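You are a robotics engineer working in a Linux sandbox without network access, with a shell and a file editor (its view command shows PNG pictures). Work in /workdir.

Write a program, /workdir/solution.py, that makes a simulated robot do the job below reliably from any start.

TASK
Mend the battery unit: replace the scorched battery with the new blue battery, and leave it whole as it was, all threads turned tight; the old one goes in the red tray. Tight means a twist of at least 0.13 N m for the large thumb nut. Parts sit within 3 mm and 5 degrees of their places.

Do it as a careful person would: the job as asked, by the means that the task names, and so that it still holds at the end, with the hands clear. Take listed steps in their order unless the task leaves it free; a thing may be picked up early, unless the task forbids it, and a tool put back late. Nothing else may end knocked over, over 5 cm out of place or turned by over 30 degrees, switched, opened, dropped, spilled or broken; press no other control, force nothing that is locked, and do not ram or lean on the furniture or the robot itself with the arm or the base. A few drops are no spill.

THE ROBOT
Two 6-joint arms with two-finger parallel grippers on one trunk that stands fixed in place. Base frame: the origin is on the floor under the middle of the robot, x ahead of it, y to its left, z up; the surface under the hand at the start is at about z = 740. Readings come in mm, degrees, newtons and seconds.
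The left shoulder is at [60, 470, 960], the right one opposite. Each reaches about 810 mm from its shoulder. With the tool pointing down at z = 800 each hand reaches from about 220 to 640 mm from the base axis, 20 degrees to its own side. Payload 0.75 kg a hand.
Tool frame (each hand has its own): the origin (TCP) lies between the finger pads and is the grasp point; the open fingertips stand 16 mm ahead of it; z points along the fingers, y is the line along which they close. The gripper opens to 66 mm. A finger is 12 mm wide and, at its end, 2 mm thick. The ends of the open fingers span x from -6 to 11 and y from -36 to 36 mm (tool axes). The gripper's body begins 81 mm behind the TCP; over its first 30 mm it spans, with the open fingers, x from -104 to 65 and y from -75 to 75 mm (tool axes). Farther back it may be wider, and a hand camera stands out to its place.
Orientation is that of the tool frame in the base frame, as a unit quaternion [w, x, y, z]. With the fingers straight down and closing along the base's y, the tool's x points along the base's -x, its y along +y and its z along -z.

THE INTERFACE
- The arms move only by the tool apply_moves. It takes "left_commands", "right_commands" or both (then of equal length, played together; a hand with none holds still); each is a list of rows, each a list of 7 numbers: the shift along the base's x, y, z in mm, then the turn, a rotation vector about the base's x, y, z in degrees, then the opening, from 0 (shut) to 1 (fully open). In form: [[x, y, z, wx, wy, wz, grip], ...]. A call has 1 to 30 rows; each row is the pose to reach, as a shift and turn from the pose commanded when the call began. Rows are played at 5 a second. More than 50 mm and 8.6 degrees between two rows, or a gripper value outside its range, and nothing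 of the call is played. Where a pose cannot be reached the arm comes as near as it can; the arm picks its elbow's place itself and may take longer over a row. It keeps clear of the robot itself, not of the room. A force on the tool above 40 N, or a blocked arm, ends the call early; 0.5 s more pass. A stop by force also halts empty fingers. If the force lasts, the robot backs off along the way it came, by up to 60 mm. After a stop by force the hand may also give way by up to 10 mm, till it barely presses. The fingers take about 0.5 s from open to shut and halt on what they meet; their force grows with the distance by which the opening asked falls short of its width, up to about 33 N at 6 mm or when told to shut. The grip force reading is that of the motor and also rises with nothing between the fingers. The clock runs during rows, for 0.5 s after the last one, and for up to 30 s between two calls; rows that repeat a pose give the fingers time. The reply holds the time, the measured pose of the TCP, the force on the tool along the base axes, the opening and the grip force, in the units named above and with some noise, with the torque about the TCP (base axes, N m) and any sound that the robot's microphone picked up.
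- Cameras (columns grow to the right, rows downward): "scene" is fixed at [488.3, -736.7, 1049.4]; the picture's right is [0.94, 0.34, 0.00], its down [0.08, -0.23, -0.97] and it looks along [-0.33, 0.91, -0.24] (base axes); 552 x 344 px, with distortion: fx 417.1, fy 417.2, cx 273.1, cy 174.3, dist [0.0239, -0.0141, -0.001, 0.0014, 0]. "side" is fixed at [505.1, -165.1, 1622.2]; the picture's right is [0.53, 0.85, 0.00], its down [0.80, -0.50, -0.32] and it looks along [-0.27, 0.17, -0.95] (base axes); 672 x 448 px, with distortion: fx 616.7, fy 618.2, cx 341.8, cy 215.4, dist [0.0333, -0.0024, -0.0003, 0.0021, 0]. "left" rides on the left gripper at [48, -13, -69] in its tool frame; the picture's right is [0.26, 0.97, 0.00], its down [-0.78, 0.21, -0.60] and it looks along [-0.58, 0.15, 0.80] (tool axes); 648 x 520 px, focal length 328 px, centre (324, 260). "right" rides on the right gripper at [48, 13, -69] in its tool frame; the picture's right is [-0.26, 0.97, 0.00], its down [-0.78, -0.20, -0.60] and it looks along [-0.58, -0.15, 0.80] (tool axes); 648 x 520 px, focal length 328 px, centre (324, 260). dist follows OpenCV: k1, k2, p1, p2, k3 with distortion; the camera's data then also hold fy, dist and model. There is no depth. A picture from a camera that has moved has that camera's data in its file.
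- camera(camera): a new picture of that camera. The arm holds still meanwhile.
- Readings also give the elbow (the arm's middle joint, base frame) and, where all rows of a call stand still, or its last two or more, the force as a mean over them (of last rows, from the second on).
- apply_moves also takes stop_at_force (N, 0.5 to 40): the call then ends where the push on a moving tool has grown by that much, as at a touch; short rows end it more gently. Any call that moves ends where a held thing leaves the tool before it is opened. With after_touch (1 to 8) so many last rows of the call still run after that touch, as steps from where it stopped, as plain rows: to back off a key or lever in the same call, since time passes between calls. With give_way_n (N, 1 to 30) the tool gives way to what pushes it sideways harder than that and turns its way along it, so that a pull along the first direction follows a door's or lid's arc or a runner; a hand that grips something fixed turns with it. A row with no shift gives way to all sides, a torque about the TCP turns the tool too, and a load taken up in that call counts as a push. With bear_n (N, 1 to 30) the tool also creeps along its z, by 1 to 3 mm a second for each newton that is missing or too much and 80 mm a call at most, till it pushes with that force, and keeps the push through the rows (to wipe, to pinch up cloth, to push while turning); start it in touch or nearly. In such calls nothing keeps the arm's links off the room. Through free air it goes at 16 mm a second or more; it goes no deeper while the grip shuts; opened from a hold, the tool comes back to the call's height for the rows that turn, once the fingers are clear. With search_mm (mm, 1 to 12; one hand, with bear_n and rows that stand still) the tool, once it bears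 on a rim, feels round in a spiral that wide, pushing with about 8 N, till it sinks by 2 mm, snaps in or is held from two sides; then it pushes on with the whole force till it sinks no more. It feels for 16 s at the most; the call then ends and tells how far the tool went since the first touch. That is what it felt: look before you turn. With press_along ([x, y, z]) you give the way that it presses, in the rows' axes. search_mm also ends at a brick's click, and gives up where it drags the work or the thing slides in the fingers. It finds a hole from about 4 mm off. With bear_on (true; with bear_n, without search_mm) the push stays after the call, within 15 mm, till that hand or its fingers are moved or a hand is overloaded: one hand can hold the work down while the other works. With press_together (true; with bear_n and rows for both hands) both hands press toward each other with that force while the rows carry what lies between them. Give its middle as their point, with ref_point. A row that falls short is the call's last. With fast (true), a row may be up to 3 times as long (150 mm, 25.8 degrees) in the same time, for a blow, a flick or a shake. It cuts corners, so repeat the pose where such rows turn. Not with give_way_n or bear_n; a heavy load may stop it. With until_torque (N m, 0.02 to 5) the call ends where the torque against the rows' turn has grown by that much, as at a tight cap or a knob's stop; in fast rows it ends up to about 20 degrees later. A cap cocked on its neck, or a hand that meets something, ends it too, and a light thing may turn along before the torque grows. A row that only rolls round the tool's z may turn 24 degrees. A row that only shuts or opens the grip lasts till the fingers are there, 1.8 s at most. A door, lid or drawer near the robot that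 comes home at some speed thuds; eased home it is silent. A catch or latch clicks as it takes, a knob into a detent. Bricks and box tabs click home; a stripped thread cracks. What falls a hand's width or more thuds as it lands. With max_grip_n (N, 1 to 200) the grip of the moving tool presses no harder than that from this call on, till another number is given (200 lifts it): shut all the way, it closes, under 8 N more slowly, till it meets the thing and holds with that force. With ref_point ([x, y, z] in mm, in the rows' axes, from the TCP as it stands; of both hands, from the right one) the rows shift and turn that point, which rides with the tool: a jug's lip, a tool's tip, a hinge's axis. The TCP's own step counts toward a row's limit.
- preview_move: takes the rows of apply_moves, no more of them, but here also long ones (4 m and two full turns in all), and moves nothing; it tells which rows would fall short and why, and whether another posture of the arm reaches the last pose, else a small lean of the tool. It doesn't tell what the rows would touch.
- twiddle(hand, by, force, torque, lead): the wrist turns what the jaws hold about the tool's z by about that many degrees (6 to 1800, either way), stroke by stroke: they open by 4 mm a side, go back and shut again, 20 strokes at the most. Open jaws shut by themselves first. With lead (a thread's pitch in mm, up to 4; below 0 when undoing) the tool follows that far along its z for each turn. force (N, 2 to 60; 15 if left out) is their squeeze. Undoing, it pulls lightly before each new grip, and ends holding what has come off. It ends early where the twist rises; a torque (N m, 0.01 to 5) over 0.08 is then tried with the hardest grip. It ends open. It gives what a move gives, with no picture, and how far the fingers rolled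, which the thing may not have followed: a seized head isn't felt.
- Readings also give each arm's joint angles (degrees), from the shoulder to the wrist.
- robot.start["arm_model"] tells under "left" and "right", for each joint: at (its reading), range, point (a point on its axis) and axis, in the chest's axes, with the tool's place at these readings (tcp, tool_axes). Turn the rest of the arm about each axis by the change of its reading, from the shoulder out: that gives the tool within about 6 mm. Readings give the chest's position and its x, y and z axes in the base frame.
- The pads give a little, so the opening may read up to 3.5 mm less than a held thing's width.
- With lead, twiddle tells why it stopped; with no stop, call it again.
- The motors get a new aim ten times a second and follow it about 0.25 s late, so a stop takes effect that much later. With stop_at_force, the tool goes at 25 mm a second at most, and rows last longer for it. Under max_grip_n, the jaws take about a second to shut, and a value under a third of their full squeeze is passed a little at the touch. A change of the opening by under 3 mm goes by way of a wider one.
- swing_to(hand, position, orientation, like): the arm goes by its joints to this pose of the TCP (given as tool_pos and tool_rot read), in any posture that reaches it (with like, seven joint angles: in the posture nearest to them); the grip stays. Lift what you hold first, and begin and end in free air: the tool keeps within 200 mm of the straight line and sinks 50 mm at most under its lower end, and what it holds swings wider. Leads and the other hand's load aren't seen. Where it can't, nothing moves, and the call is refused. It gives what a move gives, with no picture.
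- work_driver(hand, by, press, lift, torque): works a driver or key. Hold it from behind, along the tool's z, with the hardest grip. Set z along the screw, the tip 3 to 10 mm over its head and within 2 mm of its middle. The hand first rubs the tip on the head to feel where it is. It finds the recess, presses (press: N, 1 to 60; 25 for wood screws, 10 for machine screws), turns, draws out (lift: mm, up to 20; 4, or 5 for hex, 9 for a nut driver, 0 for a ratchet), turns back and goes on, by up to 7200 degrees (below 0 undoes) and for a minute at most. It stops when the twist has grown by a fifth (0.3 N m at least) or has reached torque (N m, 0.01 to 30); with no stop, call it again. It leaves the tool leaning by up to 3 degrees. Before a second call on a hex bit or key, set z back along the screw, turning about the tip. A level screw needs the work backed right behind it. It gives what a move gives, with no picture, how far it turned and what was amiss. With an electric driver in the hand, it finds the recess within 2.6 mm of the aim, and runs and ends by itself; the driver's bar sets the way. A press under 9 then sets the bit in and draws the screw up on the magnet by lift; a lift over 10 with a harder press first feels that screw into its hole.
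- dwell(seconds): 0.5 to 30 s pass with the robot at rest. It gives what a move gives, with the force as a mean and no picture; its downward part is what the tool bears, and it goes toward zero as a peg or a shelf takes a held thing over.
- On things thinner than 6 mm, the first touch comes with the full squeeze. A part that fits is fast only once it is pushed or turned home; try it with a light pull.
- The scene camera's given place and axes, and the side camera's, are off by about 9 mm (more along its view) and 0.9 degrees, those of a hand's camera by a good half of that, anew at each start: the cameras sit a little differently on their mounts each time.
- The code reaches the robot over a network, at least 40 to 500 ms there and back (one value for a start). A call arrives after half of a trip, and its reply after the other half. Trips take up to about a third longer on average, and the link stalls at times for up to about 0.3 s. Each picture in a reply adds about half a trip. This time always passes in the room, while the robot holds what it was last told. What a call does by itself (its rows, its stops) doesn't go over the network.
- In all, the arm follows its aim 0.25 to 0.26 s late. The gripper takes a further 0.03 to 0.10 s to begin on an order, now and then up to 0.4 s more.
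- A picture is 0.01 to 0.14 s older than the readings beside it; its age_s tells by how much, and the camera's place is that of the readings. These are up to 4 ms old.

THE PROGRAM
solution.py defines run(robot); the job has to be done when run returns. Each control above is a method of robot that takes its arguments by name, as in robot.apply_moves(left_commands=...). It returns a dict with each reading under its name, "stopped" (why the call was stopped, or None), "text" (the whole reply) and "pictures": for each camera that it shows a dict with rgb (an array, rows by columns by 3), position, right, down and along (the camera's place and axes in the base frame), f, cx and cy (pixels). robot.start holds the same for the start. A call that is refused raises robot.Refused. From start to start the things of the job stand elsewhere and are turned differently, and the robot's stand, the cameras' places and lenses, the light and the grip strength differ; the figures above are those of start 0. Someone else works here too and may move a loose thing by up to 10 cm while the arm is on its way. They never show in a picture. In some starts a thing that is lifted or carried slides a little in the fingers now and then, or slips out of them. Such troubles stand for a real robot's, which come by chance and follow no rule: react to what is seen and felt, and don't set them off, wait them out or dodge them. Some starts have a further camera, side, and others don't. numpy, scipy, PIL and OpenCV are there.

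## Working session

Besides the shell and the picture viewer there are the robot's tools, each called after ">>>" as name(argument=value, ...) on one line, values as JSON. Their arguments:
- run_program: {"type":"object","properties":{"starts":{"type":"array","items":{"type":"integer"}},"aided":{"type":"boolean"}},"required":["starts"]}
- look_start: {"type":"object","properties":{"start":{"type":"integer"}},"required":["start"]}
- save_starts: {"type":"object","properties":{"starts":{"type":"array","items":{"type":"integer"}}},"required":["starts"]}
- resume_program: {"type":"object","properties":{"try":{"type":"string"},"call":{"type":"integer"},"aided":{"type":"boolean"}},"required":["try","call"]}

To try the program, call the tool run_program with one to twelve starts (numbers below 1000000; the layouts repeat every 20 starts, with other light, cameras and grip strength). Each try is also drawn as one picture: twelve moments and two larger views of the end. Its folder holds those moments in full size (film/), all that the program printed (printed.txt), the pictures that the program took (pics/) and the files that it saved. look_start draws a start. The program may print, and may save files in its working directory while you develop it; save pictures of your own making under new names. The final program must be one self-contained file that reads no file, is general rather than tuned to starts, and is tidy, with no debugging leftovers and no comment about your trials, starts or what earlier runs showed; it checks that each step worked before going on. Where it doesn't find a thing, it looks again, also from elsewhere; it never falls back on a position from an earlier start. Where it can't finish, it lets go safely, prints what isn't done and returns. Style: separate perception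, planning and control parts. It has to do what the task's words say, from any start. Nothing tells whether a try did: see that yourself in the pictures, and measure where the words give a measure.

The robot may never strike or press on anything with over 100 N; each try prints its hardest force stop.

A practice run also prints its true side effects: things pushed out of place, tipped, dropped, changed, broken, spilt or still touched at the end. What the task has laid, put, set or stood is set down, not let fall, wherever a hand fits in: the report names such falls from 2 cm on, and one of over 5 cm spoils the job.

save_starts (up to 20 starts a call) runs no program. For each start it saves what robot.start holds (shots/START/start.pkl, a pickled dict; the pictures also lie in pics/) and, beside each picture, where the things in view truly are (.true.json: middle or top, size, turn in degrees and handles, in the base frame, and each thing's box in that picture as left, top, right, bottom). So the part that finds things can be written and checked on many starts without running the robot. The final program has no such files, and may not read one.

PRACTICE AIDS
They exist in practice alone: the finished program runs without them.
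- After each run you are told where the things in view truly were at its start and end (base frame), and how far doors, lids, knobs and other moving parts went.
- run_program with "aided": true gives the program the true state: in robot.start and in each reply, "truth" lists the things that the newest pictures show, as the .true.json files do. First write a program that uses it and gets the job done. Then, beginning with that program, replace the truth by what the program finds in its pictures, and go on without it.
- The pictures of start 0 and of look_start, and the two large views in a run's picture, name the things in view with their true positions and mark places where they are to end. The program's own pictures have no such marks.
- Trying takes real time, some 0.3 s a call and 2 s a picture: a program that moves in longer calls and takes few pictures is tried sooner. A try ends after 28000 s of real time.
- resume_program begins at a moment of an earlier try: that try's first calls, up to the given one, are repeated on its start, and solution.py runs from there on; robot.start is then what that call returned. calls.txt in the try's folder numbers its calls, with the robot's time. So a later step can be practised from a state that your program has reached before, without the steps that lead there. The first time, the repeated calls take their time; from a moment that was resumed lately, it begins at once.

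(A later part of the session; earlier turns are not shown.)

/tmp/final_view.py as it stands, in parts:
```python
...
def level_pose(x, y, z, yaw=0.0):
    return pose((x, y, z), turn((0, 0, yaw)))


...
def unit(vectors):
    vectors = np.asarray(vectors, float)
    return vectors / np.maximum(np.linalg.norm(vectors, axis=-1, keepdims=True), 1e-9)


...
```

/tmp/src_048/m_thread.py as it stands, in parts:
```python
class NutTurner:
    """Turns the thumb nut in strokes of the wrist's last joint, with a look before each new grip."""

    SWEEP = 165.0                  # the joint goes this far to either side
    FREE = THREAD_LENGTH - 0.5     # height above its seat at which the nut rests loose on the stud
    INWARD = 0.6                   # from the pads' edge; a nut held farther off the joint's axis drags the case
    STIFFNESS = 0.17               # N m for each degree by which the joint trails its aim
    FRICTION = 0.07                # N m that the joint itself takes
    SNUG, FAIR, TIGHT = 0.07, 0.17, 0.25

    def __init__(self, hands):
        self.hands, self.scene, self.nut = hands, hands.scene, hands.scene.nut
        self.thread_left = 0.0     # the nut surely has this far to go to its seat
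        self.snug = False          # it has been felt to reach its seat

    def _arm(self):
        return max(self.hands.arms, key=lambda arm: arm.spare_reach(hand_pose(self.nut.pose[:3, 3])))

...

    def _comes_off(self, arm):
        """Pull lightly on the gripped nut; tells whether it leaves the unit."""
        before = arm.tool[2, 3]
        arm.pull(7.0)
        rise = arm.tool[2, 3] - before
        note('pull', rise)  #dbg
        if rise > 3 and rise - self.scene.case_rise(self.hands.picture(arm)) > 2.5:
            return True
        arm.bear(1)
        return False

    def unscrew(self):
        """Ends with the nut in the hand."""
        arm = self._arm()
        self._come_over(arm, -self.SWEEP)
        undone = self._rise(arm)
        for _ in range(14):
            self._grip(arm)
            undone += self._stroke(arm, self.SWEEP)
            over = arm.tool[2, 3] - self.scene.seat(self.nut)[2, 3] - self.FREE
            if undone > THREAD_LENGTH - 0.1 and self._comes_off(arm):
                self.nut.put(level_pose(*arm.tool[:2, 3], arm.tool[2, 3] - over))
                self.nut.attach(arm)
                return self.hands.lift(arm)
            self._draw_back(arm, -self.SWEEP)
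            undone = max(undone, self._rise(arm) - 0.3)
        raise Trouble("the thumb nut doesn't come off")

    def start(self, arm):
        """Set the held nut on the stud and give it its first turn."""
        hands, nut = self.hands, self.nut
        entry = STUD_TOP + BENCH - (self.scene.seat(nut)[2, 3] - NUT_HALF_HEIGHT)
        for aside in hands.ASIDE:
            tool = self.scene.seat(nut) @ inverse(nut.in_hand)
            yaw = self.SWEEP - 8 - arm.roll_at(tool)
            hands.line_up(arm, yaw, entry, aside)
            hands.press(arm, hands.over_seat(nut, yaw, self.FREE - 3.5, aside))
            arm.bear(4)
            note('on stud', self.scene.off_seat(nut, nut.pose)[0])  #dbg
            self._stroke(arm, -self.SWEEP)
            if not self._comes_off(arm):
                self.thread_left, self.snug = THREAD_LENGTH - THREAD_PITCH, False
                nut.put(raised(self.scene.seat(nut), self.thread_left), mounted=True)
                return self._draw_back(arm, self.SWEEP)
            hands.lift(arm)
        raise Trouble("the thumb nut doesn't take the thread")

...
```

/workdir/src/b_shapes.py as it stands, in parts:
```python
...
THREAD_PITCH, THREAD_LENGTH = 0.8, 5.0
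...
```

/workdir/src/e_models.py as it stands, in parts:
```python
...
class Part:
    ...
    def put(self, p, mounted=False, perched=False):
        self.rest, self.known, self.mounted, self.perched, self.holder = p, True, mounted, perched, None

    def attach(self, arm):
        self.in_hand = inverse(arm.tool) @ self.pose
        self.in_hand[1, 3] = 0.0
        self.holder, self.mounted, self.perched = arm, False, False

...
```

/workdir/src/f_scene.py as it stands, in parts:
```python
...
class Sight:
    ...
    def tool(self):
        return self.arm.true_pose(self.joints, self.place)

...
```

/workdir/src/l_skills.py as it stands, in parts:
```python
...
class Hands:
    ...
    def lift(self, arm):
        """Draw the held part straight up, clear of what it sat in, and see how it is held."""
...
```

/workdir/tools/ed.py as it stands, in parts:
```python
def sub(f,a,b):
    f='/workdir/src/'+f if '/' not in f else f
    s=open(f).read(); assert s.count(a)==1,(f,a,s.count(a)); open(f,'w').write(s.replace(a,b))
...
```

```bash
cd /workdir/tools && cat calls.py; python3 calls.py 059_start30 70 104 "thumb nut" | cut -c1-230; for r in ../runs/058* ../runs/059* ../runs/048* ../runs/047*; do echo $(basename $r) $(grep "^pull" $r/notes.txt | awk '{print $2}'); done
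```

```text
"""calls.py run first last: readings"""
from dev import *
L=pickle.load(open('../runs/'+sys.argv[1]+'/log.pkl','rb')); a,b=map(int,sys.argv[2:4]); W=sys.argv[4:] or ['nut','case']
for i,(n,k,r) in enumerate(L[a:b],a):
    if n=='apply_moves':
        s='left' if 'left_commands' in k else 'right'; c=k[s+'_commands']
        print(i,s[0],len(c),np.array(c[-1]).round(1).tolist(),r[s+'_tool_pos'],r[s+'_finger_gap'],'F',r[s+'_wrist_force'],'j6',r[s+'_joint angles'][6],(r['stopped'] or '')[11:60])
    elif n=='camera': print(i,[(x['name'][-4:],x['centre'],x['yaw'],x.get('tilt',0)) for x in r['truth'] if any(w in x['name'] for w in W) and 'centre' in x])
70 l 17 [0.0, 0.0, -0.0, 0.0, -1.4, -30.0, 0.0] [414.6, 10.9, 808.5] 21.1 F [7.0, -8.9, 2.2] j6 164.6 
71 l 5 [2.6, -4.4, 19.3, -1.5, -1.4, -0.6, 0.0] [414.4, 10.9, 809.0] 21.1 F [5.2, -6.4, -11.3] j6 164.6 
72 l 3 [-3.2, 4.1, -17.8, 1.5, 1.2, -0.0, 0.0] [414.3, 11.0, 808.6] 21.1 F [-2.2, 3.0, 0.8] j6 164.7 
73 l 1 [0.0, 0.0, 0.0, -0.0, 0.0, 0.0, 0.7] [413.8, 11.2, 809.2] 44.2 F [-7.4, 8.6, -1.1] j6 164.7 
74 l 5 [0.8, -0.8, 21.4, -0.3, -0.2, -0.0, 0.7] [412.9, 12.3, 816.7] 44.2 F [4.3, -3.8, -6.7] j6 164.7 
75 l 16 [-0.0, -0.0, 0.0, -0.2, 1.6, 30.3, 0.7] [414.0, 11.3, 821.4] 44.2 F [15.6, -19.3, -3.0] j6 -164.8 
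76 [(' nut', [414.0, 11.0, 793.0], 86.0, 0)]
77 l 8 [-3.2, 4.4, -31.6, 1.5, 1.2, 0.3, 0.7] [412.5, 12.9, 806.0] 44.2 F [-5.6, 6.9, 3.2] j6 -164.8 
78 l 5 [2.0, -2.6, 5.9, -0.7, -0.5, -0.0, 0.7] [413.6, 11.5, 806.0] 44.2 F [-1.2, 1.1, 0.3] j6 -164.8 
79 l 1 [0.0, 0.0, 0.0, 0.0, 0.0, 0.0, 0.0] [414.1, 11.5, 806.3] 22.3 F [-2.7, 3.7, 0.1] j6 -164.9 
80 l 3 [0.2, -0.7, 0.8, -0.3, -0.2, -0.0, 0.0] [414.6, 11.3, 806.3] 21.8 F [-8.3, 10.8, -1.5] j6 -164.9 
81 l 16 [0.0, 0.0, -0.0, -0.0, -1.3, -30.1, 0.0] [414.2, 11.2, 806.6] 21.3 F [6.1, -7.0, 1.5] j6 164.8 
82 l 5 [3.6, -4.1, 19.3, -1.6, -1.4, -0.2, 0.0] [414.5, 10.9, 808.4] 21.3 F [13.3, -16.8, -5.9] j6 164.8 
83 l 3 [-3.5, 4.4, -16.3, 1.5, 1.2, -0.0, 0.0] [415.3, 9.8, 811.9] 21.3 F [0.8, -0.7, 0.2] j6 164.8 
84 l 1 [0.0, 0.0, 0.0, 0.0, -0.0, -0.0, 0.7] [415.2, 9.9, 811.8] 44.2 F [-6.4, 7.7, 0.0] j6 164.8 
85 l 5 [0.0, 2.0, 5.8, 0.8, 0.9, -0.0, 0.7] [413.7, 11.6, 817.7] 44.2 F [-11.1, 14.3, 0.6] j6 164.8 
86 l 16 [-0.0, -0.0, 0.0, 0.4, 0.9, 30.2, 0.7] [415.6, 12.3, 818.2] 44.2 F [-6.3, 8.4, -0.5] j6 -165.0 
87 [(' nut', [414.0, 11.0, 794.0], 46.0, 0)]
88 l 8 [-3.6, -0.1, -15.1, 0.2, 0.1, 0.1, 0.7] [414.5, 11.9, 808.6] 44.2 F [1.2, -2.2, 4.2] j6 -165.0 
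89 l 1 [0.0, 0.0, 0.0, -0.0, 0.0, 0.0, 0.0] [413.4, 12.0, 806.7] 22.7 F [-10.4, 14.6, 1.5] j6 -165.0 
90 l 3 [2.6, -1.2, 6.8, -0.6, -0.5, -0.0, 0.0] [413.4, 12.0, 806.8] 22.7 F [-8.0, 10.9, -1.9] j6 -165.0 
91 l 17 [0.0, 0.0, -0.0, -0.2, -1.1, -30.0, 0.0] [420.1, 18.6, 806.6] 0.0 F [-6.4, 7.0, -0.3] j6 -31.9 row 9 (left hand): the held thing left the tool; 
92 l 1 [0.0, 0.0, 0.0, -0.0, -0.0, 0.0, 0.6] [420.4, 18.5, 807.1] 41.6 F [7.4, -8.3, 1.9] j6 -32.1 
93 l 29 [-10.1, -5.6, 42.2, -0.5, -2.9, -115.9, 0.7] [411.6, 12.1, 854.5] 43.5 F [3.5, -3.8, 3.1] j6 -146.6 
94 [(' nut', [411.0, 3.0, 794.0], 6.0, 0)]
95 l 8 [-1.7, -9.7, -34.1, -0.6, -0.1, -0.6, 0.7] [410.7, 3.3, 822.9] 43.5 F [1.2, -1.3, 3.9] j6 -146.5 
96 l 2 [0.0, 0.0, -0.0, -0.2, -0.6, -18.5, 0.7] [408.9, 3.0, 818.8] 43.5 F [-2.2, 2.2, 1.6] j6 -165.0 
97 [(' nut', [411.0, 3.0, 794.0], 6.0, 0)]
98 l 8 [0.6, 4.4, -18.4, 0.8, 0.3, 0.3, 0.7] [408.9, 5.4, 805.2] 43.5 F [0.9, -2.1, 3.3] j6 -165.2 
99 l 5 [1.8, -3.1, 6.3, -0.7, -0.5, -0.0, 0.7] [410.3, 3.0, 807.5] 43.5 F [-12.8, 15.7, -0.1] j6 -165.2 
100 l 1 [0.0, 0.0, 0.0, -0.0, 0.0, -0.0, 0.0] [410.8, 3.3, 807.5] 22.8 F [-3.0, 2.9, 2.1] j6 -165.3 
101 l 3 [-0.4, -0.1, 0.9, -0.1, -0.2, -0.3, 0.0] [410.9, 3.2, 807.4] 22.8 F [-2.1, 3.3, 2.8] j6 -165.3 
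102 l 17 [0.0, 0.0, -0.0, -0.0, -1.0, -29.7, 0.0] [411.0, 3.5, 807.5] 22.8 F [11.8, -14.6, 5.1] j6 164.6 
103 l 5 [3.4, -3.8, 19.3, -1.9, -1.6, -0.4, 0.0] [410.9, 3.3, 809.3] 22.8 F [14.5, -18.5, -4.4] j6 164.6 
058_start30 1.00 7.51
058_start32 5.66 0.09
058_start33 -0.11 5.45 0.40
058_start35 7.50 0.07
058_start44 1.69 6.40 1.60
058_start49 7.45 0.17
059_start30 0.50 1.80 1.81 0.21 0.41 0.70 0.40 1.32 0.30 0.91 1.21 1.11 0.61 1.22 0.21 3.42 0.20
059_start34 8.03 0.11
059_start36 6.63 0.40
059_start37 7.09 0.31
059_start38 3.46 2.07
059_start39 1.80 4.53 0.31
059_start40 6.40 3.90
059_start41 4.13 0.10
059_start42 6.69 0.09
059_start43 1.90 6.11 0.30
059_start45 3.81 0.20
059_start51 8.13 0.80
048_start22 8.19 0.33
048_start23 7.03 0.22
048_start25 8.13 0.30
048_start26 5.70 0.20
048_start27 8.93 0.40
048_start28 6.15 0.19
047_start12 6.07 0.16
047_start13 6.17 0.30
047_start16 8.21 0.52
047_start6 8.39 0.30
047_start7 7.93 0.64
047_start8 7.16 0.66
```

```bash
cd /workdir/tools && python3 - <<'E'
from ed import *
sub('m_thread.py','''    def _comes_off(self, arm):
        """Pull lightly on the gripped nut; tells whether it leaves the unit."""
        before = arm.tool[2, 3]
        arm.pull(7.0)
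''','''    def _comes_off(self, arm, pull):
        """Pull on the gripped nut; tells whether it leaves the unit."""
        before = arm.tool[2, 3]
        arm.pull(pull)
''')
sub('m_thread.py','''        """Ends with the nut in the hand."""
        arm = self._arm()
''','''        """Ends with the nut in the hand.  Stiff joints may swallow a light pull, so each is a little harder."""
        arm, pull = self._arm(), self.LIGHT_PULL
''')
sub('m_thread.py','''            if undone > THREAD_LENGTH - 0.1 and self._comes_off(arm):
                self.nut.put(level_pose(*arm.tool[:2, 3], arm.tool[2, 3] - over))
                self.nut.attach(arm)
                return self.hands.lift(arm)
''','''            if undone > THREAD_LENGTH - 0.1:
                if self._comes_off(arm, pull):
                    self.nut.put(level_pose(*arm.tool[:2, 3], arm.tool[2, 3] - over))
                    self.nut.attach(arm)
                    return self.hands.lift(arm)
                pull = min(pull + 2.5, 2 * self.LIGHT_PULL)
''')
sub('m_thread.py',"            if not self._comes_off(arm):","            if not self._comes_off(arm, self.LIGHT_PULL):")
sub('m_thread.py','''    STIFFNESS = 0.17 ''','''    LIGHT_PULL = 7.0               # how far a free nut would rise; too little to lift the unit
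    STIFFNESS = 0.17 ''')
E
cd .. && python3 tools/build.py; for s in 37 38 40 51; do echo == $s; bash tools/sh.sh 059_start$s | grep "^!!\|^==\|^inspect\|^drag\|^stopped\|^park\|^take\|^seated" | cut -c1-110; done; bash tools/sh.sh 059_start37 | tail -3
```

```text
== 37
== take off the thumb nut call 17 t 24.30
park thumb nut [  0. 140.   6.] -90.00 73.77
== take off the clamp bar call 96 t 179.50
park clamp bar [-90. 110.   5.] 0.21 57.41
== lay the scorched battery in the tray call 114 t 213.40
== put in the new battery call 135 t 256.80
stopped stopped in row 9 (left hand): the held thing left the tool; the commanded pose is now the measured one
!! Trying to put in the new battery: the new battery has slipped out of the fingers.
inspect left new battery [402.53 317.08 749.5 ] call 156
== put in the new battery call 156 t 299.20
seated ([-0.1  -0.17 -0.43] 0.40 0.33)
== put on the clamp bar call 179 t 346.10
seated ([-0.06 -0.5  -0.2 ] 0.69 0.24)
== put on the thumb nut call 201 t 385.80
stopped stopped in row 8 (left hand): the held thing left the tool; the commanded pose is now the measured one
!! Trying to put on the thumb nut: the thumb nut has slipped out of the fingers.
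inspect left thumb nut [409.56 190.22 746.  ] call 219
== put on the thumb nut call 219 t 422.40
take over 55 call 236 [-1.76  1.3  -4.18  0.24 -0.09  0.  ]
take over 30 call 238 [-0.04 -0.38  1.65 -0.38 -0.25  0.  ]
take over 16 call 240 [ 0.26 -0.45  0.52 -0.02 -0.    0.  ]
taker at [-0.13  0.1  -0.91 -0.1  -0.3  -0.36]
park thumb nut [-100.   20.    6.] 90.50 396.10
== turn the thumb nut tight call 285 t 582.60
!! The thumb nut is tight at about 0.23 N m.
!! The battery unit is mended.
== 38
== take off the thumb nut call 17 t 24.00
park thumb nut [-70. 130.   6.] -89.99 642.66
== take off the clamp bar call 94 t 178.30
park clamp bar [-90. 200.   5.] -30.16 672.28
== lay the scorched battery in the tray call 113 t 215.30
== put in the new battery call 134 t 259.40
park new battery [-110.     0.     9.5] 83.09 66.06
stopped stopped in row 7 (left hand): the held thing left the tool; the commanded pose is now the measured one
!! Trying to put in the new battery: the new battery has slipped out of the fingers.
inspect left new battery [430.23 183.29 749.5 ] call 157
== put in the new battery call 157 t 305.20
park new battery [-110.     0.     9.5] 108.76 77.98
stopped stopped in row 26 (right hand): the held thing left the tool; the commanded pose is now the measured o
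!! Trying to put in the new battery: the new battery has slipped out of the fingers.
inspect right new battery [326.84 -14.45 749.5 ] call 197
== put in the new battery call 197 t 392.20
seated ([ 0.1   0.13 -0.19] 0.48 -0.14)
== put on the clamp bar call 225 t 446.60
seated ([-0.2  -0.18  0.28] 0.28 0.01)
== put on the thumb nut call 257 t 510.80
== turn the thumb nut tight call 280 t 560.00
!! The thumb nut is tight at about 0.30 N m.
!! The battery unit is mended.
== 40
== take off the thumb nut call 17 t 27.90
park thumb nut [-70. 130.   6.] -90.01 135.76
== take off the clamp bar call 91 t 190.10
park clamp bar [-60. 200.   5.] -59.66 153.72
== lay the scorched battery in the tray call 110 t 232.00
stopped stopped in row 13 (right hand): the held thing left the tool; the commanded pose is now the measured o
!! Trying to lay the scorched battery in the tray: the scorched battery has slipped out of the fingers.
inspect right scorched battery [359.37 -87.07 749.5 ] call 136
== lay the scorched battery in the tray call 136 t 296.50
== put in the new battery call 158 t 361.50
park new battery [-110.     0.     9.5] 96.20 68.51
stopped stopped in row 9 (right hand): the held thing left the tool; the commanded pose is now the measured on
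!! Trying to put in the new battery: the new battery has slipped out of the fingers.
inspect left new battery [309.4   60.92 749.5 ] call 204
== put in the new battery call 204 t 470.60
seated ([ 0.06 -0.03 -0.31] 0.18 -0.48)
== put on the clamp bar call 232 t 539.50
seated ([-0.01 -0.46 -0.18] 0.59 0.02)
== put on the thumb nut call 258 t 599.80
== turn the thumb nut tight call 287 t 664.00
!! The thumb nut is tight at about 0.30 N m.
!! The battery unit is mended.
== 51
== take off the thumb nut call 17 t 26.20
stopped stopped in row 10 (right hand): the held thing left the tool; the commanded pose is now the measured o
!! Trying to take off the thumb nut: the thumb nut has slipped out of the fingers.
inspect right thumb nut [490.28 -33.95 769.6 ] call 90
== take off the thumb nut call 90 t 178.80
park thumb nut [-100.  -20.    6.] 49.98 740.35
== take off the clamp bar call 110 t 224.20
park clamp bar [  30. -240.    5.] -87.78 780.54
== lay the scorched battery in the tray call 131 t 266.90
== put in the new battery call 154 t 313.00
park new battery [-110.    60.     9.5] 97.57 78.59
!! Trying to put in the new battery: the new battery isn't where it was.
inspect left new battery [390.35 109.9  749.5 ] call 189
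== put in the new battery call 189 t 404.80
park new battery [-110.    60.     9.5] 97.63 80.26
seated ([ 0.17 -0.01 -0.44] 0.46 0.05)
== put on the clamp bar call 233 t 502.10
seated ([-0.04  0.71  0.32] 1.00 -0.19)
== put on the thumb nut call 259 t 555.90
== turn the thumb nut tight call 287 t 618.70
!! The thumb nut is tight at about 0.30 N m.
!! The battery unit is mended.
rise 4.42; 3.92; 3.39; 2.62; 1.96; 105 0.06 0.11 21.40; 91 0.06 0.06 21.40; 1.19; -74 0.08 0.14 21.40; -80 0.03 0.05 21.40; -94 0.12 0.12 21.40; -100 0.22 0.25 21.20; 0.86; 161 0.17 0.19 21.60; 155 0.23 0.29 21.60; 149 0.22 0.30 21.80; 143 0.20 0.30 22.40; 137 0.18 0.22 22.40; 130 0.03 0.05 21.80; 118 0.06 0.12 20.80; 112 0.14 0.14 20.80; 107 0.25 0.30 20.40; 99 -0.05 0.09 18.60; 0.39;
!! The thumb nut is tight at about 0.23 N m.
!! The battery unit is mended.
```

```bash
cd /workdir/tools; cat torq.py | head -30; grep "^twist\|^rise" ../runs/059_start37/notes.txt | tail -22
```

```text
from dev import *
load_src(globals())
def rows(runs,h):
    out=[];P=None
    for run,upto in runs:
        L=pickle.load(open(run+'/log.pkl','rb'))
        if P is None: k=Kinematics(L[0][2],h)
        J=lambda r:np.array(r[h+'_joint angles'])[k.moving]
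        for i,(n,kw,r) in enumerate(L[:upto+1]):
            if not i or h+'_tool_pos' not in r: continue
            if n=='swing_to' and kw['hand']==h: P=hand_pose(kw['position'])
            elif n=='apply_moves' and h+'_commands' in kw: P=moved(P,np.array(kw[h+'_commands'][-1][:6]))
            else: continue
            q=J(r); f,Jc=k.forward(q)
            if r['stopped']: P=f
            F=np.array(r.get(h+'_mean force') or r[h+'_wrist_force']); F1=np.array(r[h+'_wrist_force'])
            tau=lambda F:np.degrees(Jc[:3].T@F)/1000+Jc[3:].T@np.array(r[h+'_ft_torque'])
            out.append((i,k.solve(P,q)-q,tau(F1),tau(F),bool(r['stopped'])))
    return out
if __name__=='__main__':
  R=rows([('runs/016_start0',104),('runs/017_start0',57),('runs/018_start0',99)],'left')
  n=[r[4] for r in R].index(True)
  l=np.array([r[1] for r in R[:n]]); 
  for which in (2,3):
    t=np.array([r[which] for r in R[:n]]); C=[]
    for j in range(6):
        c=np.polyfit(l[:,j],t[:,j],1); C.append(c); print(j,'slope %.2f zero at %.2f'%(c[0],-c[1]/c[0]),'lead sd %.2f'%l[:,j].std(),'tau sd %.2f'%t[:,j].std(),'resid %.2f'%(t[:,j]-np.polyval(c,l[:,j])).std())
  for r in R[n-14:n+14]: print(r[0],'lead',r[1],'tau',r[2],r[4])
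rise 3.39
rise 2.62
rise 1.96
twist 105 0.06 0.11 21.40
twist 91 0.06 0.06 21.40
rise 1.19
twist -74 0.08 0.14 21.40
twist -80 0.03 0.05 21.40
twist -94 0.12 0.12 21.40
twist -100 0.22 0.25 21.20
rise 0.86
twist 161 0.17 0.19 21.60
twist 155 0.23 0.29 21.60
twist 149 0.22 0.30 21.80
twist 143 0.20 0.30 22.40
twist 137 0.18 0.22 22.40
twist 130 0.03 0.05 21.80
twist 118 0.06 0.12 20.80
twist 112 0.14 0.14 20.80
twist 107 0.25 0.30 20.40
twist 99 -0.05 0.09 18.60
rise 0.39
```

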